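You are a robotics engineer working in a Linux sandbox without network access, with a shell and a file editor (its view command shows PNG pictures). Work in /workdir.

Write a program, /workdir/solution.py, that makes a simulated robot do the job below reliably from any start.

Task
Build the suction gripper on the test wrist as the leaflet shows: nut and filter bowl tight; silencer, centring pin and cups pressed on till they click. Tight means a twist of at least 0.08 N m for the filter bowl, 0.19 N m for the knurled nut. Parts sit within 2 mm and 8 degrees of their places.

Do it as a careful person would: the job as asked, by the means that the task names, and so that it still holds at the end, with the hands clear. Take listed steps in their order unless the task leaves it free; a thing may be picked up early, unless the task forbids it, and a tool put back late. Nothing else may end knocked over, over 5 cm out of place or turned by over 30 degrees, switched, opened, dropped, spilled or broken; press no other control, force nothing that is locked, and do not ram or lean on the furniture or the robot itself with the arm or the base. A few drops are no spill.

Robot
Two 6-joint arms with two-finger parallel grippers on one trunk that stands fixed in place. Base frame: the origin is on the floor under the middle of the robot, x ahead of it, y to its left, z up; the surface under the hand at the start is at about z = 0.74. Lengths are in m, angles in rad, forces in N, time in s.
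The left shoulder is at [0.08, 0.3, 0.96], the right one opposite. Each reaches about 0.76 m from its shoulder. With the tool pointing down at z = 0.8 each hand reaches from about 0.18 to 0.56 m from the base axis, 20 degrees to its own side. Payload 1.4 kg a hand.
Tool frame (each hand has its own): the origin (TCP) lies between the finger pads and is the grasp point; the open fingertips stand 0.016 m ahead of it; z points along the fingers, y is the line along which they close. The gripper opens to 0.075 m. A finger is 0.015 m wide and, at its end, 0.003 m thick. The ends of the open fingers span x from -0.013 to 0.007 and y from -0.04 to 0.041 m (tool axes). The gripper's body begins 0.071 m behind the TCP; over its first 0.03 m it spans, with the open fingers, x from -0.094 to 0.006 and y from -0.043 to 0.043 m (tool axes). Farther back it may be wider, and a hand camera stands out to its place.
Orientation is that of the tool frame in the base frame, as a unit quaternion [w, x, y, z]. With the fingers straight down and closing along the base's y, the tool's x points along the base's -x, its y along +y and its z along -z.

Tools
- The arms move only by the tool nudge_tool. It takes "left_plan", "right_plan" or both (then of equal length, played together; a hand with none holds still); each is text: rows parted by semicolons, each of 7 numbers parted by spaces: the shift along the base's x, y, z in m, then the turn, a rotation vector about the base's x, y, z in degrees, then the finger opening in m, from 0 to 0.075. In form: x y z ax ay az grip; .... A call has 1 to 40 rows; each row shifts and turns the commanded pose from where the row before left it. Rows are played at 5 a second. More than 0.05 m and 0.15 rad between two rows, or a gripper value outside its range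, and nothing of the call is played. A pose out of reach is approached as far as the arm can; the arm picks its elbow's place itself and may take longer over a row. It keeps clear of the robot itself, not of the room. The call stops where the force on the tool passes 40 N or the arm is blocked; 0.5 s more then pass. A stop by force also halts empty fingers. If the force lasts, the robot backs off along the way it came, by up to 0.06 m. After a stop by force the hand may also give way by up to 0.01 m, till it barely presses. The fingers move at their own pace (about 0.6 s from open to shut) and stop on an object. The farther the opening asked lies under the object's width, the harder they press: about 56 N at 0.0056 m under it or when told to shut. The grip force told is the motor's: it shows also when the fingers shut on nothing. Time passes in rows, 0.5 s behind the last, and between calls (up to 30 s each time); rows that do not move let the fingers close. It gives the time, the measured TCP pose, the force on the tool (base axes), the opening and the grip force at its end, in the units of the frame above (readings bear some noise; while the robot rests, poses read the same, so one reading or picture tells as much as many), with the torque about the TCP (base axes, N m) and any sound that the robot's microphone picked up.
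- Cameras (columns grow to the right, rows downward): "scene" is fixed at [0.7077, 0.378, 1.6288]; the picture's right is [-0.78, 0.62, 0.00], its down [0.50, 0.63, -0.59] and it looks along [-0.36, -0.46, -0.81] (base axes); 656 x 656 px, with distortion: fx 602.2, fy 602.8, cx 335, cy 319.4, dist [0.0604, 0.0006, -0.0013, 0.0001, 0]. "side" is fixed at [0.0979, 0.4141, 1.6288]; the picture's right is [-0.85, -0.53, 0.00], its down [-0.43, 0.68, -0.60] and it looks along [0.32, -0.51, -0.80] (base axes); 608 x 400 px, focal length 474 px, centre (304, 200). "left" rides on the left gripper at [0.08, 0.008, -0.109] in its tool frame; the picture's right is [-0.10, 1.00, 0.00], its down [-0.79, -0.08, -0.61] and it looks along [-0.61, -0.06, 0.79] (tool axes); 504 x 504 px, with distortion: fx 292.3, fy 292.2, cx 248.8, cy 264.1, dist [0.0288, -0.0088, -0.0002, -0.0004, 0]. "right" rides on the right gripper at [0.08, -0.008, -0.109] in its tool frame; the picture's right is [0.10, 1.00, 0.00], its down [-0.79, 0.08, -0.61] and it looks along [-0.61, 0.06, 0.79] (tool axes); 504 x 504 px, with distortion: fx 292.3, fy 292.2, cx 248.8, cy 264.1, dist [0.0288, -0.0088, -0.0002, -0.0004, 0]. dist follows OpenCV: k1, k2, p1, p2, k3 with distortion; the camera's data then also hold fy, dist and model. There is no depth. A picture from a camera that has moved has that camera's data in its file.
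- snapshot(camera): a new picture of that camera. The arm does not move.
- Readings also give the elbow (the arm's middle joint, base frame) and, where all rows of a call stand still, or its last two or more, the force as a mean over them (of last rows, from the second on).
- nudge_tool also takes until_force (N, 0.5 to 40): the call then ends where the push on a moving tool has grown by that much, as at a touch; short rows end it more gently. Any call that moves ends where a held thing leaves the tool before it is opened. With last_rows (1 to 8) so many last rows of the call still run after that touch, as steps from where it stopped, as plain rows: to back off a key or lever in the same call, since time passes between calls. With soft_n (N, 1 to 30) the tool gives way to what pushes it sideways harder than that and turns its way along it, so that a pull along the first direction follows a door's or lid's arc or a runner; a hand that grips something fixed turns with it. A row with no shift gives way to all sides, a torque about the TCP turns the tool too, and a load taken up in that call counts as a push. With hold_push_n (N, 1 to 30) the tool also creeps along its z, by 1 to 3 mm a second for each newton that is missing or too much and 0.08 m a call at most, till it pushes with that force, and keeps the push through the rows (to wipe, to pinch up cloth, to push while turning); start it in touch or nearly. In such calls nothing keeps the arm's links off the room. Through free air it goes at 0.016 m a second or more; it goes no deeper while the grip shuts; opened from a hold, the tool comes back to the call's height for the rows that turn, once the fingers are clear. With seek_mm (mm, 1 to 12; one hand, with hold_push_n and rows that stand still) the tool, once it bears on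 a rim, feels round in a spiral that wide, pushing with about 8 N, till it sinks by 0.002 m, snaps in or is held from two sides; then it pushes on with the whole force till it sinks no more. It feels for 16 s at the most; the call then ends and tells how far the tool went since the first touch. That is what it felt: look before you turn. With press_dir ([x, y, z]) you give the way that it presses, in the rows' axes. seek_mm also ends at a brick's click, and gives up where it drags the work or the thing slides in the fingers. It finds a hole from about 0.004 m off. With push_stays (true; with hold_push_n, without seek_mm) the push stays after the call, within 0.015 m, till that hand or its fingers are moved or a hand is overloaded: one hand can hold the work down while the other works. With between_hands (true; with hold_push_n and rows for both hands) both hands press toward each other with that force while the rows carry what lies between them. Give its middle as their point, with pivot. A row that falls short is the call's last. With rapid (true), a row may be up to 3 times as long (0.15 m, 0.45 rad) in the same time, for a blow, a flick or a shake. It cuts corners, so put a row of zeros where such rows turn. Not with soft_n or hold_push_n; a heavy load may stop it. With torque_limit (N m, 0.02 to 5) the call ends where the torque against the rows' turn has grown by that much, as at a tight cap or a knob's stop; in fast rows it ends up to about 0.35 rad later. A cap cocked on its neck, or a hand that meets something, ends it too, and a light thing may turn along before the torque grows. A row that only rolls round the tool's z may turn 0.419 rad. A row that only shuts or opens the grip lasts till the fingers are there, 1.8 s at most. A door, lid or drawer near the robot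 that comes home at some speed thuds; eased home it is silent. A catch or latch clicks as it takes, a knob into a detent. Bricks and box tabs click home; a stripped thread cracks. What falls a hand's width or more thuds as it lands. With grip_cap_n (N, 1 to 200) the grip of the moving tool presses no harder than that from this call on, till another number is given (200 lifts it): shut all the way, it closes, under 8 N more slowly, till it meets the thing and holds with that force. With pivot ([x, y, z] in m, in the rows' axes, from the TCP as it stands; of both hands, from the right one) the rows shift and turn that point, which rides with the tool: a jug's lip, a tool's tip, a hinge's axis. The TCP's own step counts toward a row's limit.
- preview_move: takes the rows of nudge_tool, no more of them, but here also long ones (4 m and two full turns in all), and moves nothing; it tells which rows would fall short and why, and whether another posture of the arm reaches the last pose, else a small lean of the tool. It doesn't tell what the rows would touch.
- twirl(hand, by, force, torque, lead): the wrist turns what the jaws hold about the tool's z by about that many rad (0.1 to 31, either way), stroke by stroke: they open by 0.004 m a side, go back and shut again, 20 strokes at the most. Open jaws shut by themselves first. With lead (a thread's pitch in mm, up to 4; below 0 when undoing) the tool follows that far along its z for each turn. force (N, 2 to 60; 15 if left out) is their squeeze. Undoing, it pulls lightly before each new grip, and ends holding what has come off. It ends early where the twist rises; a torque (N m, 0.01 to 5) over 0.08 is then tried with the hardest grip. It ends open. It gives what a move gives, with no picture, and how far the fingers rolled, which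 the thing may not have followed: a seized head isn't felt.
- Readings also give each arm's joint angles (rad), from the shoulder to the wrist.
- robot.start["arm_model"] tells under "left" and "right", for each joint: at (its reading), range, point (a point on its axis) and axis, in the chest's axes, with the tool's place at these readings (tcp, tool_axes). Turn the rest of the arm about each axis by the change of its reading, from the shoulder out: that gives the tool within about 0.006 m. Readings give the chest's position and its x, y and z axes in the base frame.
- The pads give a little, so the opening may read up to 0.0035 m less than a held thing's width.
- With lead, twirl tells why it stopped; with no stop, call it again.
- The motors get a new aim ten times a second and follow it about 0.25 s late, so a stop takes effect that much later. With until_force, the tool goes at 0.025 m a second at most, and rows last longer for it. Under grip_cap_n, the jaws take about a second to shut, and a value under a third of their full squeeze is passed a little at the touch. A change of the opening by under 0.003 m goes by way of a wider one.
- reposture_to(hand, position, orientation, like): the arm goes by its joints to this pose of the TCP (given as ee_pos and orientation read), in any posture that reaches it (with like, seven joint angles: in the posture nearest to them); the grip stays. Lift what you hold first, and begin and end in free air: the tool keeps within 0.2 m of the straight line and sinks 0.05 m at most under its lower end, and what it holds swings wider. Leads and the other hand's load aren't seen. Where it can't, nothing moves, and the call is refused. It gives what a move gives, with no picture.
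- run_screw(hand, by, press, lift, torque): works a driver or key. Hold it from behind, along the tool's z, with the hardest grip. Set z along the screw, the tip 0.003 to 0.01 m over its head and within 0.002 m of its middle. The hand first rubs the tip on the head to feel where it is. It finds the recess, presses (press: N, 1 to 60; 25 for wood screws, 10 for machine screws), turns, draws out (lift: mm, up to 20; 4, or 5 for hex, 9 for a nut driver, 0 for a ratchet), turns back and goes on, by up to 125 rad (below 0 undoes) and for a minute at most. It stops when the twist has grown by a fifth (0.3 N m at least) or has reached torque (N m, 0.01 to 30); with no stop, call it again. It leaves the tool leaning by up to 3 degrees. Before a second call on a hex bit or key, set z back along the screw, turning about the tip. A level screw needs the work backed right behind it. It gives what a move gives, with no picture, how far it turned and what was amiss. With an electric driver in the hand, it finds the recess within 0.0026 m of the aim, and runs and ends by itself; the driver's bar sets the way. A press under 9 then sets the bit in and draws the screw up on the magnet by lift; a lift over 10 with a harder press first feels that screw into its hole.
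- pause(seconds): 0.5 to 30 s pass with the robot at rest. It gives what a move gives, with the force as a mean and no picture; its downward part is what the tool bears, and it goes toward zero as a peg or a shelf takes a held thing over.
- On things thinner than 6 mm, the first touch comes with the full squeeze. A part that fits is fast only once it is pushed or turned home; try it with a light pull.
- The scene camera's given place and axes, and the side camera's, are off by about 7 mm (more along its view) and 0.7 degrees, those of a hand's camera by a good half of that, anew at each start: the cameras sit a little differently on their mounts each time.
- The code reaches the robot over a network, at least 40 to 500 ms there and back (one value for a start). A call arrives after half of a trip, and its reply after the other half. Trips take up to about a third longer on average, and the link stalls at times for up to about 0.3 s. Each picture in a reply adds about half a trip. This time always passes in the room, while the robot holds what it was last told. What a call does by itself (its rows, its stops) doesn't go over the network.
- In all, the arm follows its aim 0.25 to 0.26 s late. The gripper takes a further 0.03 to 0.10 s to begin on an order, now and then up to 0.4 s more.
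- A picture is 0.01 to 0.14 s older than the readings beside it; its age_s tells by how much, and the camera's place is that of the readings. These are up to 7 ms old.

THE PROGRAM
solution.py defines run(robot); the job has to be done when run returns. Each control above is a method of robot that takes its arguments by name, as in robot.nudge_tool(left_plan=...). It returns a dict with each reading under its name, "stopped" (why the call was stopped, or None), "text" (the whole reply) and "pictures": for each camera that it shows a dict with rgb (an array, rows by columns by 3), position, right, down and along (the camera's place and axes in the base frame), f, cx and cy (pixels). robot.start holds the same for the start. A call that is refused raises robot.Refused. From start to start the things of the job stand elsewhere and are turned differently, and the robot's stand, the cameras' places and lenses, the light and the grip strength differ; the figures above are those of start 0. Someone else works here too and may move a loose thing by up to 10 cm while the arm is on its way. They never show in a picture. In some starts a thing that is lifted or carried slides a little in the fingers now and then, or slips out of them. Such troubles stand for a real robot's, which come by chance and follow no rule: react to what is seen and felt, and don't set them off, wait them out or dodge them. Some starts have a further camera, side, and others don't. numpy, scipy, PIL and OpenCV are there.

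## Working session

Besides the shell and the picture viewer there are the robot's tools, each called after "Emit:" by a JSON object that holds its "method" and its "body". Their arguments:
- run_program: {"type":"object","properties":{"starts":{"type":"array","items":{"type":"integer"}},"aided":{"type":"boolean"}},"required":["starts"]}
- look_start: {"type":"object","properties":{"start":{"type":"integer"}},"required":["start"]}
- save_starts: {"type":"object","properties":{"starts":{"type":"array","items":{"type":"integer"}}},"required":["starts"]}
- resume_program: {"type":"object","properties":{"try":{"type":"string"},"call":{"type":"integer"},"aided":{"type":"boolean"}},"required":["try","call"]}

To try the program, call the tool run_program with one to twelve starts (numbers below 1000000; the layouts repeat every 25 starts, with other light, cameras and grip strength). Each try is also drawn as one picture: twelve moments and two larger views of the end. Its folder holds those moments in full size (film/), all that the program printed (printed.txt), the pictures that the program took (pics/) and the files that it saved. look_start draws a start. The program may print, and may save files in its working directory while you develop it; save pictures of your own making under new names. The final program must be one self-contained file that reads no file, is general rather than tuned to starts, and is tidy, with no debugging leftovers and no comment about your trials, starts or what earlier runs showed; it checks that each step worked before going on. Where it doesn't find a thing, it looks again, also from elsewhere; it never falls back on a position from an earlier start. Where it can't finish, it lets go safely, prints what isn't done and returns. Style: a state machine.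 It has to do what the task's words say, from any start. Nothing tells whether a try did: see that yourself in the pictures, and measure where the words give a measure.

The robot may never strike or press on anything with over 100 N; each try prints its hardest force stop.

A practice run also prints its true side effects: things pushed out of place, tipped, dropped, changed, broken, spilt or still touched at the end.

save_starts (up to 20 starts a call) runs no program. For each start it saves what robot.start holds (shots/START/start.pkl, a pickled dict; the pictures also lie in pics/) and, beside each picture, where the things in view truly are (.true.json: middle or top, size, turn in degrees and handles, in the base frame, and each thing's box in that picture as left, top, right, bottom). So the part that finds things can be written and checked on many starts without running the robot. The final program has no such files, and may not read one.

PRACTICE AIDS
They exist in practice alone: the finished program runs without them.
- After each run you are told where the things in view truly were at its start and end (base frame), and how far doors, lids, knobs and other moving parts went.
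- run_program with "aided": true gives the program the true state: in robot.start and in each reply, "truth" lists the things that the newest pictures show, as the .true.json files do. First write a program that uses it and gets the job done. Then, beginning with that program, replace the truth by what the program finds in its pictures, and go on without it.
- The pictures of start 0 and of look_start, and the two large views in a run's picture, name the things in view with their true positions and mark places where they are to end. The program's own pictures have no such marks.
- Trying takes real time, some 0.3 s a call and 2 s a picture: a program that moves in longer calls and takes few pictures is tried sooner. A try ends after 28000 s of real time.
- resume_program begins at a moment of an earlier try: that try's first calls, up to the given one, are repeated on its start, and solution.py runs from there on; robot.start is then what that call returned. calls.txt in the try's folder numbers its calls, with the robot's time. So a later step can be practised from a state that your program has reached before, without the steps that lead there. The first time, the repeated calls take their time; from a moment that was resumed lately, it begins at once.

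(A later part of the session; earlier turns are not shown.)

```bash
cd /workdir; cat src/30_picture.py src/35_search.py
```

```text
# ---------------------------------------------------------------- pictures and model fitting

def disc(radius):
    return cv2.getStructuringElement(cv2.MORPH_ELLIPSE, (2 * radius + 1,) * 2)


class Picture:
    """One camera picture. Points are given in the camera's frame: right, down, along."""

    def __init__(self, data):
        self.rgb = np.asarray(data["rgb"])
        self.pose = frame(data["position"], Rotation.from_matrix(
            np.array([data["right"], data["down"], data["along"]], float).T).as_matrix())
        self.focal = np.float32([data["f"], data.get("fy", data["f"])])
        self.centre = np.float32([data["cx"], data["cy"]]) - PIXEL_ORIGIN
        self.dist = np.float32(data.get("dist", np.zeros(5)))
        self.extent = np.array(self.rgb.shape[1::-1])
        light = np.log(self.rgb.astype(np.float32) + 25)
        self.tones = cv2.GaussianBlur(cv2.transform(light, 2 * np.eye(3) - 1 / 3), (0, 0), 0.6)

    def edges(self):
        """How much each pixel looks like an edge, times the cosine and sine of twice its normal's angle."""
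        gx, gy = (cv2.Sobel(self.tones, cv2.CV_32F, *order, scale=1 / 8) for order in ((1, 0), (0, 1)))
        xx, xy, yy = (cv2.transform(product, np.ones((1, 3))) for product in (gx * gx, gx * gy, gy * gy))
        return np.dstack([xx - yy, 2 * xy]) / (xx + yy + FAINT_EDGE ** 2)[..., None]

    def edge_maps(self):
        """For each of eight directions, how much each pixel looks like an edge with that normal."""
        return [cv2.GaussianBlur(np.maximum(cv2.transform(self.edges, np.array([[np.cos(a), np.sin(a)]])), -0.3), (0, 0), 0.8)
                for a in np.arange(8) * np.pi / 4]

    def project(self, points):
        depth = np.maximum(points[..., 2], 1e-3)
        x, y = points[..., 0] / depth, points[..., 1] / depth
        k1, k2, p1, p2, k3 = self.dist
        r2 = np.minimum(x * x + y * y, 3)
        gain = 1 + r2 * (k1 + r2 * (k2 + r2 * k3)) + 2 * p1 * y + 2 * p2 * x
        return np.stack([(x * gain + p2 * r2) * self.focal[0] + self.centre[0],
                         (y * gain + p1 * r2) * self.focal[1] + self.centre[1]], -1)

    def rays(self, pixels):
        matrix = np.array([[self.focal[0], 0, self.centre[0]], [0, self.focal[1], self.centre[1]], [0, 0, 1]])
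        flat = cv2.undistortPoints(np.array(pixels, float).reshape(-1, 1, 2), matrix, self.dist).reshape(-1, 2)
        return unit(np.c_[flat, np.ones(len(flat))])

    def shows(self, points, border=3):
        pixels = self.project(points)
        return (points[..., 2] > 0.02) & (pixels > border).all(-1) & (pixels < self.extent - 1 - border).all(-1)

    def silhouette(self, bodies, grow=0):
        """The pixels that bodies (shape, pose in the camera) cover."""
        mask = np.zeros(self.rgb.shape[:2], np.uint8)
        for shape, pose in bodies:
            for points in (apply(pose, piece) for piece in shape.pieces):
                if points[:, 2].min() > 0.005:
                    cv2.fillConvexPoly(mask, cv2.convexHull(np.int32(self.project(points) * 8)), 1, shift=3)
        return cv2.dilate(mask, disc(grow)) > 0

    def sample(self, pixels, image=None):
        pixels = pixels.astype(np.float32)
        return cv2.remap(self.tones if image is None else image, pixels[..., 0], pixels[..., 1],
                         cv2.INTER_CUBIC, borderMode=cv2.BORDER_REPLICATE)

    def contrast(self, pixels, normals, offsets):
        """How fast the colour changes across each edge point, at evenly spaced offsets along its normal."""
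        pitch = offsets[1] - offsets[0]
        offsets = np.r_[offsets[0] - pitch, offsets, offsets[-1] + pitch]
        line = pixels[:, None] + offsets[None, :, None] * normals[:, None]
        along = normals[:, None, ::-1] * (1, -1)
        tones = sum(self.sample(line + k * along) for k in (-1, 0, 1)) / 3
        return np.linalg.norm(tones[:, 2:] - tones[:, :-2], axis=2) / (2 * pitch)


def may_hide(shape, place, other, pose):
    """Whether the balls round two bodies in a camera's frame overlap in its picture."""
    middles = np.array([apply(place, shape.middle), apply(pose, other.middle)])
    sizes = np.arcsin(np.minimum((np.array([shape.size, other.size]) + 0.01) / np.linalg.norm(middles, axis=1), 1))
    return sizes.max() > 1.5 or np.dot(*unit(middles)) > np.cos(sizes.sum())


def visible_edges(picture, pose, bodies, screens=()):
    """Edge points of bodies (shape, pose in the model) that show with the model at pose in the camera.

    screens are further bodies (shape, pose in the camera) that may stand in the way.
    """
    eye = inverse(pose)[:3, 3]
    rows = []
    for shape, place in bodies:
        points, tangents, weights = shape.outline_from(apply(inverse(place), eye))
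        rows.append(np.c_[apply(place, points), tangents @ place[:3, :3].T, weights])
    rows = np.vstack(rows)
    keep = (rows[:, 6] > 0) & picture.shows(apply(pose, rows[:, :3]))
    covers = [(shape, place, -0.15 * MM) for shape, place in bodies]
    covers += [(shape, inverse(pose) @ place, 0.8 * MM) for shape, place in screens]
    for shape, place, margin in covers:
        back = inverse(place)
        keep[keep] = ~shape.hides(apply(back, eye), apply(back, rows[keep, :3]), margin)
    return rows[:, :3], rows[:, 3:6], rows[:, 6] * keep


def edge_pixels(picture, pose, points, tangents):
    pixels = picture.project(apply(pose, points))
    along = unit(picture.project(apply(pose, points + 0.1 * MM * tangents)) - pixels)
    return pixels, along[:, ::-1] * (1, -1)


def nearest_edges(picture, pixels, normals, width, faint):
    """Offset of the likeliest colour edge near each pixel, and how far it can be trusted (0 to 1)."""
    offsets = np.arange(-np.ceil(2.5 * width + 1), np.ceil(2.5 * width + 1) + 0.1, 0.5)
    contrast = picture.contrast(pixels, normals, offsets)
    inner = contrast[:, 1:-1]
    peak = (inner >= contrast[:, :-2]) & (inner > contrast[:, 2:])
    strength = inner ** 2 / (inner ** 2 + faint ** 2)
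    score = peak * strength * inner ** 0.3 * np.exp(-0.5 * (offsets[1:-1] / (1.3 * width)) ** 2)
    best, row = score.argmax(1), np.arange(len(pixels))
    before, here, after = (contrast[row, best + k] for k in range(3))
    fraction = np.clip((before - after) / np.minimum(2 * (before - 2 * here + after), -1e-9), -0.5, 0.5)
    return offsets[best + 1] + 0.5 * fraction, (peak * strength)[row, best]


def shift_scores(picture, pixels, normals, weights, reach):
    """How well the edge points fit the picture for each whole shift of up to reach pixels."""
    scores = np.zeros((2 * reach + 1, 2 * reach + 1), np.float32)
    bins = np.round(np.arctan2(normals[:, 1], normals[:, 0]) * 8 / np.pi).astype(int) % 8
    for (u, v), k, weight in zip(np.round(pixels).astype(int) - reach, bins, weights):
        patch = picture.edge_maps[k][max(v, 0):max(v + len(scores), 0), max(u, 0):max(u + len(scores), 0)]
        scores[max(-v, 0):, max(-u, 0):][:patch.shape[0], :patch.shape[1]] += np.float32(weight) * patch
    return scores / max(weights.sum(), 1e-9)


def pixel_rates(picture, pose, points):
    """How the pixels of the model's points move with a small step of the model: (n, 2, 6)."""
    seen = apply(pose, points)
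    pixels = picture.project(seen)
    rates = np.stack([picture.project(seen + 1e-5 * axis) - pixels for axis in pose[:3, :3].T], -1) / 1e-5
    return np.concatenate([rates, np.cross(points[:, None], rates)], -1)


class Fit:
    """A model's pose in a camera, refined on the picture's edges from a guess of known covariance.

    support is the share of its edges that the picture bears out, weakest that share in the worst direction.
    """

    def __init__(self, picture, bodies, guess, covariance, screens=(), start=None, widths=(2.5, 1.5, 1.0, 0.7)):
        prior = np.linalg.inv(covariance)
        self.pose = guess if start is None else start
        self.info, self.covariance = np.zeros((6, 6)), covariance
        self.support, self.weakest, self.count = 0.0, 0.0, 0.0
        screens = [(shape, place) for shape, place in screens if may_hide(shape, place, bodies[0][0], self.pose)]
        for width in widths:
            points, tangents, weights = visible_edges(picture, self.pose, bodies, screens)
            points, tangents, weights = (a[weights > 0] for a in (points, tangents, weights))
            if len(points) < 8:
                break
            pixels, normals = edge_pixels(picture, self.pose, points, tangents)
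            offsets, trust = nearest_edges(picture, pixels, normals, width, FAINT_EDGE * bodies[0][0].contrast)
            rates = np.einsum("ni,nij->nj", normals, pixel_rates(picture, self.pose, points))
            pull = step_between(self.pose, guess)
            step = np.zeros(6)
            for _ in range(5):
                agree = 1 / (1 + ((offsets - rates @ step) / (0.7 * width)) ** 2) ** 1.5
                weight = weights * trust * agree / max(EDGE_NOISE, width) ** 2
                self.info = rates.T @ (weight[:, None] * rates)
                step = np.linalg.solve(self.info + prior, rates.T @ (weight * offsets) + prior @ pull)
            self.pose = nudged(self.pose, step)
            self.covariance = np.linalg.inv(self.info + prior)
            self.count = weights.sum()
            self.support = (weights * trust * agree).sum() / self.count
            met, asked = (normals.T * weights * trust * agree) @ normals, (normals.T * weights) @ normals + np.eye(2)
            self.weakest = np.linalg.eigvals(np.linalg.solve(asked, met)).real.min()
        miss = step_between(self.pose, guess)
        self.surprise = miss @ prior @ miss


def likely_starts(picture, bodies, guess, covariance, screens=(), most=2):
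    """Poses near the guess at which the model's edges best meet the picture's: a grid over the steps that change the
    model's look, and for each of them all the shifts of the whole."""
    points, tangents, weights = visible_edges(picture, guess, bodies, screens)
    keep = np.flatnonzero(weights > 0)
    if len(keep) < 8:
        return [guess]
    keep = keep[::len(keep) // 200 + 1]
    pixels, normals = edge_pixels(picture, guess, points[keep], tangents[keep])
    rates, weights = pixel_rates(picture, guess, points[keep]), weights[keep]
    rate = np.average(rates, axis=0, weights=weights)
    blur = rate @ covariance @ rate.T + 0.5 * np.eye(2)
    gain = covariance @ rate.T @ np.linalg.inv(blur)
    rest = np.linalg.cholesky(covariance - gain @ rate @ covariance)
    _, warps, ways = np.linalg.svd(np.einsum("ni,nij->nj", normals, rates) @ rest / np.sqrt(len(keep)), False)
    grids = [np.linspace(-2.4, 2.4, 2 * count + 1) * (count > 0) for count in np.minimum(warps[:3] * 1.2, 3).astype(int)]
    reach = int(np.clip(3.5 * np.sqrt(blur.diagonal().max()), 4, 70))
    shifts = np.stack(np.meshgrid(*[np.arange(-reach, reach + 1)] * 2), -1)
    far = np.einsum("...i,ij,...j", shifts, np.linalg.inv(blur), shifts).astype(np.float32)
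    steps, scores = [], []
    for amounts in sorted(itertools.product(*grids), key=np.linalg.norm)[:45]:
        steps.append(rest @ ways[:3].T @ amounts)
        scores.append(shift_scores(picture, pixels + rates @ steps[-1], normals, weights, reach)
                      - 0.005 * (far + float(np.dot(amounts, amounts))))
    best, scores = np.argmax(scores, axis=0), np.max(scores, axis=0)
    peaks = np.flatnonzero(scores == cv2.dilate(scores, np.ones((5, 5))))
    peaks = peaks[np.argsort(-scores.flat[peaks])[:most]]
    return [nudged(guess, steps[best.flat[k]] + gain @ shifts.reshape(-1, 2)[k]) for k in peaks]


def find(picture, bodies, guess, covariance, screens=(), most=2):
    """The best fit near the guess. If the nearest edges give a poor one, farther ones are tried."""
    starts, fits = likely_starts(picture, bodies, guess, covariance, screens, most), []
    for widths in ((2, 1.3, 1, 0.8), (4, 3, 2, 1.3, 1, 0.8)):
        fits += [Fit(picture, bodies, guess, covariance, screens, start, widths) for start in starts]
        best = max(fits, key=lambda fit: fit.support - 0.002 * fit.surprise)
        if best.support > 0.5:
            break
    return best
# ---------------------------------------------------------------- searching a picture

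def colours(picture, mat):
    """Masks of the parts' colours, judged against the colour of the mat."""
    light = cv2.GaussianBlur(np.log(picture.rgb.astype(np.float32) + 12), (0, 0), 1.0)
    light -= np.median(light[::2, ::2][mat | (mat.sum() < 200)], axis=0)
    red, green, blue = np.moveaxis(light, 2, 0)
    bright, warm, greenish = (red + green + blue) / 3, red - blue, green - (red + blue) / 2
    plain = (warm > -0.25) & (warm < 0.5) & (np.abs(greenish) < 0.12)
    return {"red": (warm > 0.4) & (greenish < 0.04), "brass": (warm > 0.4) & (greenish > 0.1 * warm),
            "green": (warm > -0.25) & (warm < 0.45) & (greenish > 0.14), "blue": warm < -0.28,
            "black": plain & (bright < -0.4), "white": plain & (warm > 0.08) & (bright > -0.25),
            "clear": plain & (bright > -0.3), "steel": plain, "mat": plain & (warm < 0.07) & (bright > -0.6)}


def right_way_round(picture, kind, pose):
    """How much (-1 to 1) the shade in a plain tube's mouth speaks for this pose in the camera, not for its reverse."""
    def shade(end):
        eye = inverse(end)[:3, 3]
        if kind is not BOWL and eye[2] > 0:
            return max(0.06, 0.25 * facing ** 2)
        sweep, inward = 1.8 if kind is BOWL else 2 * np.pi, np.arctan2(*(-np.sign(eye[2]) * eye[1::-1]))
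        arc = at_height(circle(PLAIN_TUBES[kind], count=20, start=inward - sweep / 2, sweep=sweep), 0)
        outside, inside = picture.sample(picture.project(apply(end, [1.28 * arc, 0.66 * arc]))).mean(2)
        return np.median(outside - inside)

    facing = abs(unit(inverse(pose)[:3, 3] - kind.shape.middle)[2])
    return np.clip((shade(pose) - shade(pose @ kind.flip)) / 0.06, -1, 1) * (facing > 0.4)


class Template:
    """The edges to look for when a thing rests in some way, about the point that has its telling colour."""

    def __init__(self, kind, rest):
        self.kind, self.rest, self.mark = kind, rest, apply(rest, kind.mark)
        self.upright = abs(rest[2, 2]) > 0.99
        self.shape = kind.standing if rest[2, 2] > 0.99 else kind.shape
        self.round = self.upright and not kind.period
        eye = apply(inverse(rest), self.mark + ((-0.17, 0, 0.23) if self.round else UP))
        points, tangents, weights = self.shape.outline_from(eye)
        keep = np.flatnonzero((weights > 0.5) & ~self.shape.hides(eye, points, -0.15 * MM))
        self.edges = np.float32([apply(rest, points[keep]) - self.mark, tangents[keep] @ rest[:3, :3].T])
        self.few = self.edges[:, np.linspace(0, len(keep) - 1, 48 if self.upright else 32).astype(int)]
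        reach = np.linalg.norm(self.edges[0, :, :2], axis=1).max()
        self.coarse = int(reach > 0.035)
        turns = (FACING - 10 * DEG, FACING + 12 * DEG) if kind in FIXTURES else (0, kind.period or 2 * np.pi)
        self.turns = np.arange(*turns, (6 if self.coarse else 4) * MM / reach)


@functools.lru_cache(None)
def templates_of(kind):
    return [Template(kind, rest) for rest in kind.rests]


class Search:
    """Looks for things on a region of the table, up to some distance, where the known ones leave a picture free.

    view is the table's pose in the camera, and doubt its covariance.
    """

    def __init__(self, picture, view, doubt, screens, region, distance):
        self.picture, self.view, self.doubt, self.screens = picture, view, doubt, screens
        self.region, self.distance, self.eye = region, distance, inverse(view)[:3, 3]
        self.free = ~picture.silhouette(screens, 2)
        bare = self.free | picture.silhouette([body for body in screens if body[0] in (WRIST.standing, RACK.standing)], 2)
        edges = picture.edges * bare[..., None]
        self.edges = [cv2.GaussianBlur(edges, (0, 0), blur) for blur in (0.8, 2.0)]
        near = cv2.GaussianBlur(np.dstack([edges, np.hypot(edges[..., 0], edges[..., 1])])[::2, ::2], (0, 0), 3.5)
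        self.busy = near[..., 2] - np.hypot(near[..., 0], near[..., 1]) > 0.012
        pixels = np.stack(np.meshgrid(*map(np.arange, picture.extent)), -1)[::2, ::2]
        self.rays = (picture.rays(pixels) @ view[:3, :3]).reshape(*pixels.shape[:2], 3)
        self.colours = colours(picture, self.free[::2, ::2] & self.spots(0.0)[1])
        self.busy &= cv2.blur(np.float32(self.colours["mat"] | ~self.free)[::2, ::2], (35, 35)) > 0.2

    def spots(self, height):
        """Where every other pixel's ray comes down to the height, and whether that is to be searched."""
        lengths = (height - self.eye[2]) / np.minimum(self.rays[..., 2], -1e-3)
        spots = self.eye + self.rays * lengths[..., None]
        return spots, self.region(spots[..., 0], spots[..., 1]) & (lengths < self.distance)

    def scores(self, edges, origins, axes, coarse=0):
        """How well edge points and their tangents meet the picture, for each of many poses in the camera."""
        points, tangents = edges[:, None] @ np.float32(axes).reshape(-1, 3, 3).swapaxes(1, 2)
        points = np.float32(origins).reshape(-1, 1, 3) + points
        x, y = (tangents[..., k] * points[..., 2] - tangents[..., 2] * points[..., k] for k in (0, 1))
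        seen = cv2.remap(self.edges[coarse], self.picture.project(points), None, cv2.INTER_LINEAR)
        return np.maximum((seen[..., 0] * (y * y - x * x) - seen[..., 1] * 2 * x * y) / (x * x + y * y + 1e-12), -0.2).mean(1)

    def propose(self, template):
        """The likeliest poses on the table."""
        spots, seeds = self.spots(template.mark[2])
        if template.kind not in FIXTURES:
            seeds &= (self.colours[template.kind.colour] & self.free)[::2, ::2] & (self.busy | bool(template.coarse))
        if template.coarse:
            seeds[1::2], seeds[:, 1::2] = False, False
        elif not template.upright:
            seeds &= np.indices(seeds.shape).sum(0) % 2 == 0
        spots, found = spots[seeds][::seeds.sum() // 20000 + 1], []
        if not len(spots):
            return found
        yaws = np.array([np.arctan2(*(spots - self.eye).T[1::-1])] if template.round else template.turns[:, None])
        scores = np.array([self.scores(template.few, apply(self.view, spots), self.view[:3, :3] @ turn_about(2, yaw),
                                       template.coarse) for yaw in yaws])
        yaws, scores = np.broadcast_to(yaws, scores.shape)[scores.argmax(0), np.arange(len(spots))], scores.max(0)
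        while len(found) <= template.kind.count and scores.max() > (0.21 - 0.06 * template.coarse) * template.shape.contrast:
            k = scores.argmax()
            found.append(frame(spots[k], yaw=yaws[k]))
            scores[np.linalg.norm(spots - spots[k], axis=1) < 0.012 + 0.02 * template.coarse] = 0
        return [pose @ frame(yaw=turn) @ frame(-template.mark) @ template.rest
                for pose in found for turn in ((0.0,) if template.upright else (0.0, np.pi))]

    def best_turn(self, template, pose):
        """The pose in the camera turned about its own axis to where its holes and pins fit best."""
        turns = np.arange(0, template.kind.period, 2 * DEG)
        edges = template.edges + np.float32([template.mark, (0, 0, 0)])[:, None]
        scores = self.scores(edges, pose[:3, 3], pose[:3, :3] @ turn_about(2, turns))
        return pose @ frame(yaw=turns[scores.argmax()])

    def on_mat(self, cover):
        """How much of what lies round a patch of the picture is mat."""
        ring = (cv2.dilate(np.uint8(cover), disc(10)) > cv2.dilate(np.uint8(cover), disc(3))) & self.free
        return (self.colours["mat"] & ring).sum() / max(ring.sum(), 1)


class Find:
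    """A proposal, fitted to the picture. Its merit tells how well it explains that."""

    def __init__(self, search, template, pose):
        self.kind, picture, model = template.kind, search.picture, [(template.shape, np.eye(4))]
        middle, guess = template.shape.middle * UP, search.view @ pose
        tilt = 1 if template.upright else 11 if self.kind is STEM else 4
        errors = about(middle, in_own_axes(pose, spread((12, 12, 2), (tilt, tilt, 6))))
        errors += adjoint(inverse(pose)) @ search.doubt @ adjoint(inverse(pose)).T
        widths = (4, 3, 2, 1.3, 0.9) if template.coarse else (2.5, 1.6, 1.2, 0.9)
        fit = Fit(picture, model, guess, errors, search.screens, widths=widths)
        if self.kind in (COUPLING, MANIFOLD):
            fit = Fit(picture, model, search.best_turn(template, fit.pose), errors, search.screens, widths=(1.3, 0.9))
        eye = inverse(fit.pose)[:3, 3]
        points, _, weights = template.shape.outline_from(eye)
        shown = fit.count / weights[~template.shape.hides(eye, points, -0.15 * MM)].sum()
        self.cover = picture.silhouette([(template.shape, fit.pose)])
        self.merit = (fit.support + fit.weakest) / 2 * min(1, shown + 0.15) * (search.on_mat(self.cover) > 0.25)
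        fitted = inverse(search.view) @ fit.pose
        axes = rotation(UP * yaw_of(fitted @ inverse(pose))) @ pose[:3, :3] if template.upright else fitted[:3, :3]
        ray = apply(fitted, middle) - search.eye
        self.fitted = fit.pose
        self.pose = frame(search.eye + ray * (apply(pose, middle) - search.eye)[2] / ray[2] - axes @ middle, axes)
```

```bash
cd /workdir; cat src/40_kinematics.py src/50_world.py
```

```text
# ---------------------------------------------------------------- kinematics

REAL_JOINTS = [0, 1, 3, 4, 5, 6]
MIDDLE = np.array([0, 0, 0, 0, np.pi / 2, 0])
TOOL_DOWN = np.array([0, 0.46, 1.64, 1.04, np.pi / 2, 0])
JOINT_ROOM = 0.07
HAND_BALLS = np.array([(77, 0, -127, 30), (-40, 0, -40, 80)]) * MM
TRUNK_CORNER, POST_RADIUS = np.array([0.104, 0.125, -0.104]), 0.064


def turn_about(axis, angles):
    """Rotation matrices about x (0), y (1) or z (2), one for each angle."""
    matrix = np.zeros(np.shape(angles) + (3, 3))
    a, b = (axis + 1) % 3, (axis + 2) % 3
    matrix[..., axis, axis] = 1
    matrix[..., a, a] = matrix[..., b, b] = np.cos(angles)
    matrix[..., b, a] = np.sin(angles)
    matrix[..., a, b] = -matrix[..., b, a]
    return matrix


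class Chain:
    """An arm's geometry: a swivel, three pitch joints, a side swing and a roll. All methods take batches."""

    def __init__(self, start, side):
        model = start["arm_model"][side]
        chest = frame(start["chest position"], np.array(start["chest axes"], float).T)
        mirror = np.sign(-model["axis"][0][2]) ** np.array([1, 0, 0, 0, 1, 1])
        at = (np.array(model["at"])[REAL_JOINTS] - MIDDLE) * mirror + MIDDLE
        points = apply(chest, np.array(model["point"])[REAL_JOINTS])
        axes = unit(np.array(model["axis"])[REAL_JOINTS] @ chest[:3, :3].T)
        tool = chest @ frame(model["tcp"], np.array(model["tool_axes"]).T)
        self.limits = np.sort((np.array(model["range"])[REAL_JOINTS].T - MIDDLE) * mirror + MIDDLE, axis=0).T
        self.root = np.r_[points[0, :2], points[1, 2]]
        self.offset = np.linalg.norm(points[1] - self.root)
        wrist = points[4] + axes[4] * ((points[5] - points[4]) @ axes[4])
        links = np.diff(np.vstack([points[1:4], wrist]), axis=0)
        self.lengths = np.linalg.norm(links, axis=1)
        level = links @ turn_about(2, -at[0])
        self.bends = wrap(np.arctan2(level[:, 0], level[:, 2]) - np.cumsum(at[1:4])) * (1, 1, 0)
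        self.wrist = apply(inverse(tool), wrist) * (1, 0, 1)

    def forward(self, joints):
        """Tool pose, and a point on and the direction of each joint's axis."""
        swivel = turn_about(2, -joints[..., 0])
        pitches = np.cumsum(joints[..., 1:4], -1) + self.bends
        points = [np.broadcast_to(self.root, swivel[..., 0].shape), self.root + self.offset * swivel[..., 0]]
        for k, length in enumerate(self.lengths):
            pitch = pitches[..., k, None]
            points.append(points[-1] + length * (np.sin(pitch) * swivel[..., 0] + np.cos(pitch) * UP))
        pitched = swivel @ turn_about(1, pitches[..., 2])
        axes = pitched @ turn_about(0, np.pi / 2 - joints[..., 4]) @ turn_about(2, -joints[..., 5])
        pose = np.zeros(axes.shape[:-2] + (4, 4))
        pose[..., :3, :3], pose[..., :3, 3], pose[..., 3, 3] = axes, points[-1] - axes @ self.wrist, 1
        directions = [-swivel[..., 2]] + [swivel[..., 1]] * 3 + [-pitched[..., 0], -axes[..., 2]]
        return pose, np.stack(points + points[-1:], -2), np.stack(directions, -2)

    def pose(self, joints):
        return self.forward(joints)[0]

    def rates(self, joints, point=None):
        """Shift of the point (the TCP if none) and turn of the tool for each joint, in base axes: (6, 6)."""
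        pose, points, directions = self.forward(joints)
        return np.c_[np.cross(directions, (pose[:3, 3] if point is None else point) - points), directions].T

    def trunk_gap(self, joints):
        """How far the hand stays from the trunk's slab and from the posts that the arms stand on."""
        pose = self.pose(joints)
        balls = HAND_BALLS[:, :3] @ np.swapaxes(pose[..., :3, :3], -1, -2) + pose[..., None, :3, 3]
        balls[..., 1] = np.abs(balls[..., 1])
        balls -= np.abs(self.root)
        beyond = balls - TRUNK_CORNER
        slab = np.linalg.norm(np.maximum(beyond, 0), axis=-1) + np.minimum(beyond.max(-1), 0)
        return (np.minimum(slab, np.hypot(balls[..., 0], balls[..., 1]) - POST_RADIUS) - HAND_BALLS[:, 3]).min(-1)

    def room(self, joints):
        """What is left (rad, or its like) before a joint's limit or the trunk stops the arm."""
        room = np.minimum(joints - self.limits[:, 0], self.limits[:, 1] - joints).min(-1)
        return np.minimum(room, JOINT_ROOM + 5 * self.trunk_gap(joints))

    def solve(self, pose, offsets=0.0):
        """Joints, less offsets, for a tool pose, and the room that they leave, also to a straight elbow."""
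        axes = pose[..., :3, :3]
        wrist = pose[..., :3, 3] + axes @ self.wrist - self.root
        swivel = -np.arctan2(wrist[..., 1], wrist[..., 0])
        axes = turn_about(2, swivel) @ axes
        swing = np.arccos(np.clip(-axes[..., 1, 2], -1, 1))
        pitch = np.arctan2(axes[..., 0, 2], axes[..., 2, 2]) % (2 * np.pi)
        roll = np.arctan2(-(rest := np.swapaxes(turn_about(1, pitch) @ turn_about(0, np.pi / 2 - swing), -1, -2)
                            @ axes)[..., 1, 0], rest[..., 0, 0])
        upper, lower, last = self.lengths
        out = np.hypot(wrist[..., 0], wrist[..., 1]) - self.offset - last * np.sin(pitch)
        up = wrist[..., 2] - last * np.cos(pitch)
        stretch = (out ** 2 + up ** 2 - upper ** 2 - lower ** 2) / (2 * upper * lower)
        bend = np.arccos(np.clip(stretch, -1, 1))
        shoulder = np.arctan2(out, up) - np.arctan2(lower * np.sin(bend), upper + lower * np.cos(bend))
        sums = np.stack([shoulder, shoulder + bend, pitch], -1) - self.bends
        joints = np.concatenate([swivel[..., None], np.diff(sums, prepend=0), np.stack([swing, roll], -1)], -1)
        joints = joints - offsets
        return joints, np.minimum(self.room(joints), 0.5 * (bend - 0.3) - np.maximum(stretch - 1, 0))
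# ---------------------------------------------------------------- the world model

FIT_FLOOR = spread(0.12, 0.15)
SIZE_ERROR, MODEL_ERROR, MODEL_SWING = 0.001, 0.003, 0.6 * MM


def depth_error(shape, pose, angle):
    """The step along the line of sight that makes a shape at this pose in a camera look smaller by an angle."""
    ray = shape.middle - inverse(pose)[:3, 3]
    return np.r_[ray * np.linalg.norm(ray) * angle / shape.size, 0, 0, 0]


class World:
    """One Kalman filter over the errors of both arms, of their cameras and of every known thing's pose."""

    def __init__(self):
        self.covariance = np.zeros((0, 0))
        self.nodes = []
        self.table = Body(self, None, None, frame(UP * TABLE), spread((0, 0, 2), 0))

    def join(self, node, covariance):
        node.states = slice(len(self.covariance), len(self.covariance) + len(covariance))
        self.covariance = block_diag(self.covariance, covariance)
        self.nodes.append(node)

    def things(self):
        return [node for node in self.nodes if getattr(node, "kind", None) and node.known]

    def relation(self, body, viewer):
        """The body's pose as seen from the viewer, and how the filter's states move it."""
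        pose = body.pose
        return inverse(viewer.pose) @ pose, adjoint(inverse(pose)) @ (body.rates() - viewer.rates())

    def expect(self, body, viewer):
        """The body's pose in a camera, and the covariance with which a fit will scatter round it."""
        pose, rates = self.relation(body, viewer)
        depth = depth_error(body.shape, pose, SIZE_ERROR)
        return pose, rates @ self.covariance @ rates.T + FIT_FLOOR + np.outer(depth, depth)

    def learn(self, body, viewer, fit, trusted=True):
        """Takes in a fit that began from what expect gave. If it isn't trusted, it corrects that body alone."""
        pose, rates = self.relation(body, viewer)
        before = self.expect(body, viewer)[1]
        gain = self.covariance @ rates.T @ np.linalg.inv(before)
        spared = (1 - self.own(body).sum(0)) * (not trusted)
        self.correct(gain @ step_between(pose, fit.pose) * (1 - spared),
                     gain @ (before - fit.covariance) @ gain.T * (1 - np.outer(spared, spared)))

    def measure(self, rates, miss, noise):
        """Takes in that some mix of the states is off by miss."""
        gain = self.covariance @ rates.T @ np.linalg.inv(rates @ self.covariance @ rates.T + noise)
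        self.correct(gain @ miss, gain @ rates @ self.covariance)

    def correct(self, step, certainty):
        self.covariance = self.covariance - (certainty + certainty.T) / 2
        for node in self.nodes:
            node.correct(step[node.states])

    def transform(self, node, rates, noise):
        """Makes the node's errors a mix of the present states, plus fresh noise."""
        self.covariance[node.states] = rates @ self.covariance
        self.covariance[:, node.states] = self.covariance @ rates.T
        self.covariance[node.states, node.states] += noise

    def own(self, node):
        return np.eye(node.states.stop - node.states.start, len(self.covariance), node.states.start)


class Body:
    """A frame that rides on a parent: the table, a hand or the test wrist."""

    def __init__(self, world, kind, parent, local, covariance):
        self.world, self.kind, self.parent, self.local = world, kind, parent, local
        self.known, self.sure, self.seat = True, False, None
        self.hits, self.visits, self.merit, self.right_way = 0, 0, 0.0, 1.0
        world.join(self, covariance)

    @property
    def pose(self):
        return self.parent.pose @ self.local if self.parent else self.local

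    @property
    def shape(self):
        standing = self.kind is RACK or self.parent is self.world.table and self.local[2, 2] > 0.99
        return self.kind.standing if standing else self.kind.shape

    def rates(self):
        rates = self.parent.rates() if self.parent else np.zeros((6, len(self.world.covariance)))
        rates[:, self.states] += adjoint(self.pose)
        return rates

    def correct(self, step):
        self.local = nudged(self.local, step)

    def hand_over(self, parent, noise):
        """From now on the body rides on another parent."""
        self.local, rates = self.world.relation(self, parent)
        self.parent = parent
        self.world.transform(self, rates, noise)

    def put(self, parent, local, covariance):
        """Forgets what was known of the body's pose."""
        self.parent, self.local, self.known = parent, local, True
        self.world.transform(self, 0 * self.world.own(self), covariance)

    def doubt(self, noise):
        self.world.covariance[self.states, self.states] += noise


class Semblance(Body):
    """Where a held part seems to be: its model's small faults shift it alike in every picture from that hand."""

    def __init__(self, world):
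        super().__init__(world, None, None, np.eye(4), np.zeros((6, 6)))

    @property
    def shape(self):
        return self.parent.shape

    def follow(self, part, camera):
        shape = part.shape
        depth = depth_error(shape, inverse(camera.pose) @ part.pose, MODEL_ERROR)
        swing = np.r_[0, 0, 0, part.local[1, :3]] * MODEL_SWING / shape.size
        self.put(part, np.eye(4), np.outer(depth, depth) + about(shape.middle, np.outer(swing, swing)))


class Hand:
    """The true tool frame. The arm's stand is a little off, and each joint lies off its reading by an offset, a slack
    that changes as it moves, play that trails its last motion or follows the hand's weight, and sag."""

    SLACK = np.array([0.08, 0.08, 0.08, 0.07, 0.07, 0.08]) * DEG
    USUAL = np.array([[0, 0.35, 0.1, 0, 0, 0.5], [0] * 6, [-0.11, -0.02, -0.01, -0.07, -0.08, -0.09],
                      [0, 0, 0, 0.03, 0.16, 0], [0, 0.33, 0, 0.34, 0.6, 0]]) * DEG
    DOUBT = np.array([[0.8, 0.4, 0.6, 2.6, 2.1, 2.8], SLACK / DEG, [0.04, 0.03, 0.03, 0.04, 0.04, 0.05],
                      [0, 0, 0, 0.05, 0.05, 0], [0, 0.2, 0.15, 0.2, 0.25, 0]]) * DEG
    PLAY = 0.004

    def __init__(self, world, chain, joints):
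        self.world, self.chain, self.joints = world, chain, TOOL_DOWN
        self.errors, self.play, self.shape = self.USUAL.copy(), np.zeros(6), None
        self.stand = Body(world, None, None, frame(chain.root, rotation((0, -0.85 * DEG, 0))),
                          spread((10, 2.5, 3), (0.2, 0.35, 0.01)))
        world.join(self, np.diag(self.DOUBT.ravel() ** 2))
        self.correct(np.zeros(self.errors.size))
        tool = frame(self.pose[:3, 3])
        world.measure((adjoint(inverse(tool)) @ self.rates())[:3], chain.pose(TOOL_DOWN)[:3, 3] - tool[:3, 3],
                      np.eye(3) * (4 * MM) ** 2)
        self.move(joints)

    def causes(self, joints, play):
        pose, points, directions = self.chain.forward(joints)
        levers = -np.cross(directions, apply(pose, (-0.04, 0, -0.1)) - points)[:, 2]
        return np.array([np.ones(6), np.ones(6), play, np.tanh(levers / 0.01), levers / (1, 0.4, 0.3, 0.1, 0.1, 1)])

    def play_after(self, joints):
        return np.clip(self.play + 2 * (joints - self.joints) / self.PLAY, -1, 1)

    def bend(self, joints):
        """How far the joints will lie off their readings once they have gone straight to these."""
        return (self.causes(joints, self.play_after(joints)) * self.errors).sum(0)

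    def poses_at(self, joints):
        """About where the tool is for each of many readings."""
        return self.askew @ self.chain.pose(joints + self.bent)

    def solve(self, poses):
        """About what readings belong to each of many tool poses, and the room that they leave."""
        return self.chain.solve(inverse(self.askew) @ poses, self.bent)

    def joints_for(self, pose):
        exact = self.chain.solve(inverse(self.askew) @ pose)[0]
        return exact - self.bend(exact - self.bend(exact - self.bent))

    def move(self, joints):
        keep = np.ones(self.errors.shape)
        keep[1] = np.exp(-np.abs(joints - self.joints).sum() - 10 * np.minimum(np.abs(joints - self.joints), 0.01))
        noise = np.zeros(self.errors.shape)
        noise[1] = (1 - keep[1] ** 2) * self.SLACK ** 2
        self.world.transform(self, keep.reshape(-1, 1) * self.world.own(self), np.diag(noise.ravel()))
        self.play, self.joints, self.errors = self.play_after(joints), joints, self.errors * keep
        self.correct(np.zeros(self.errors.size))

    def strain(self, amount):
        """Forgets the slack: a load has bent the arm, or has let it go."""
        keep, noise = np.ones(self.errors.shape), np.zeros(self.errors.shape)
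        keep[1], noise[1] = 0, (amount * self.SLACK) ** 2
        self.world.transform(self, keep.reshape(-1, 1) * self.world.own(self), np.diag(noise.ravel()))
        self.correct((self.errors * (keep - 1)).ravel())

    def rates(self):
        twists = adjoint(self.askew) @ self.chain.rates(self.joints + self.bent, np.zeros(3))
        rates = self.stand.rates()
        rates[:, self.states] = np.hstack([twists * cause for cause in self.causes(self.joints, self.play)])
        return rates

    def correct(self, step):
        self.errors = self.errors + step.reshape(self.errors.shape)
        self.askew, self.bent = self.stand.pose @ frame(-self.chain.root), self.bend(self.joints)
        self.pose = self.poses_at(self.joints)
```

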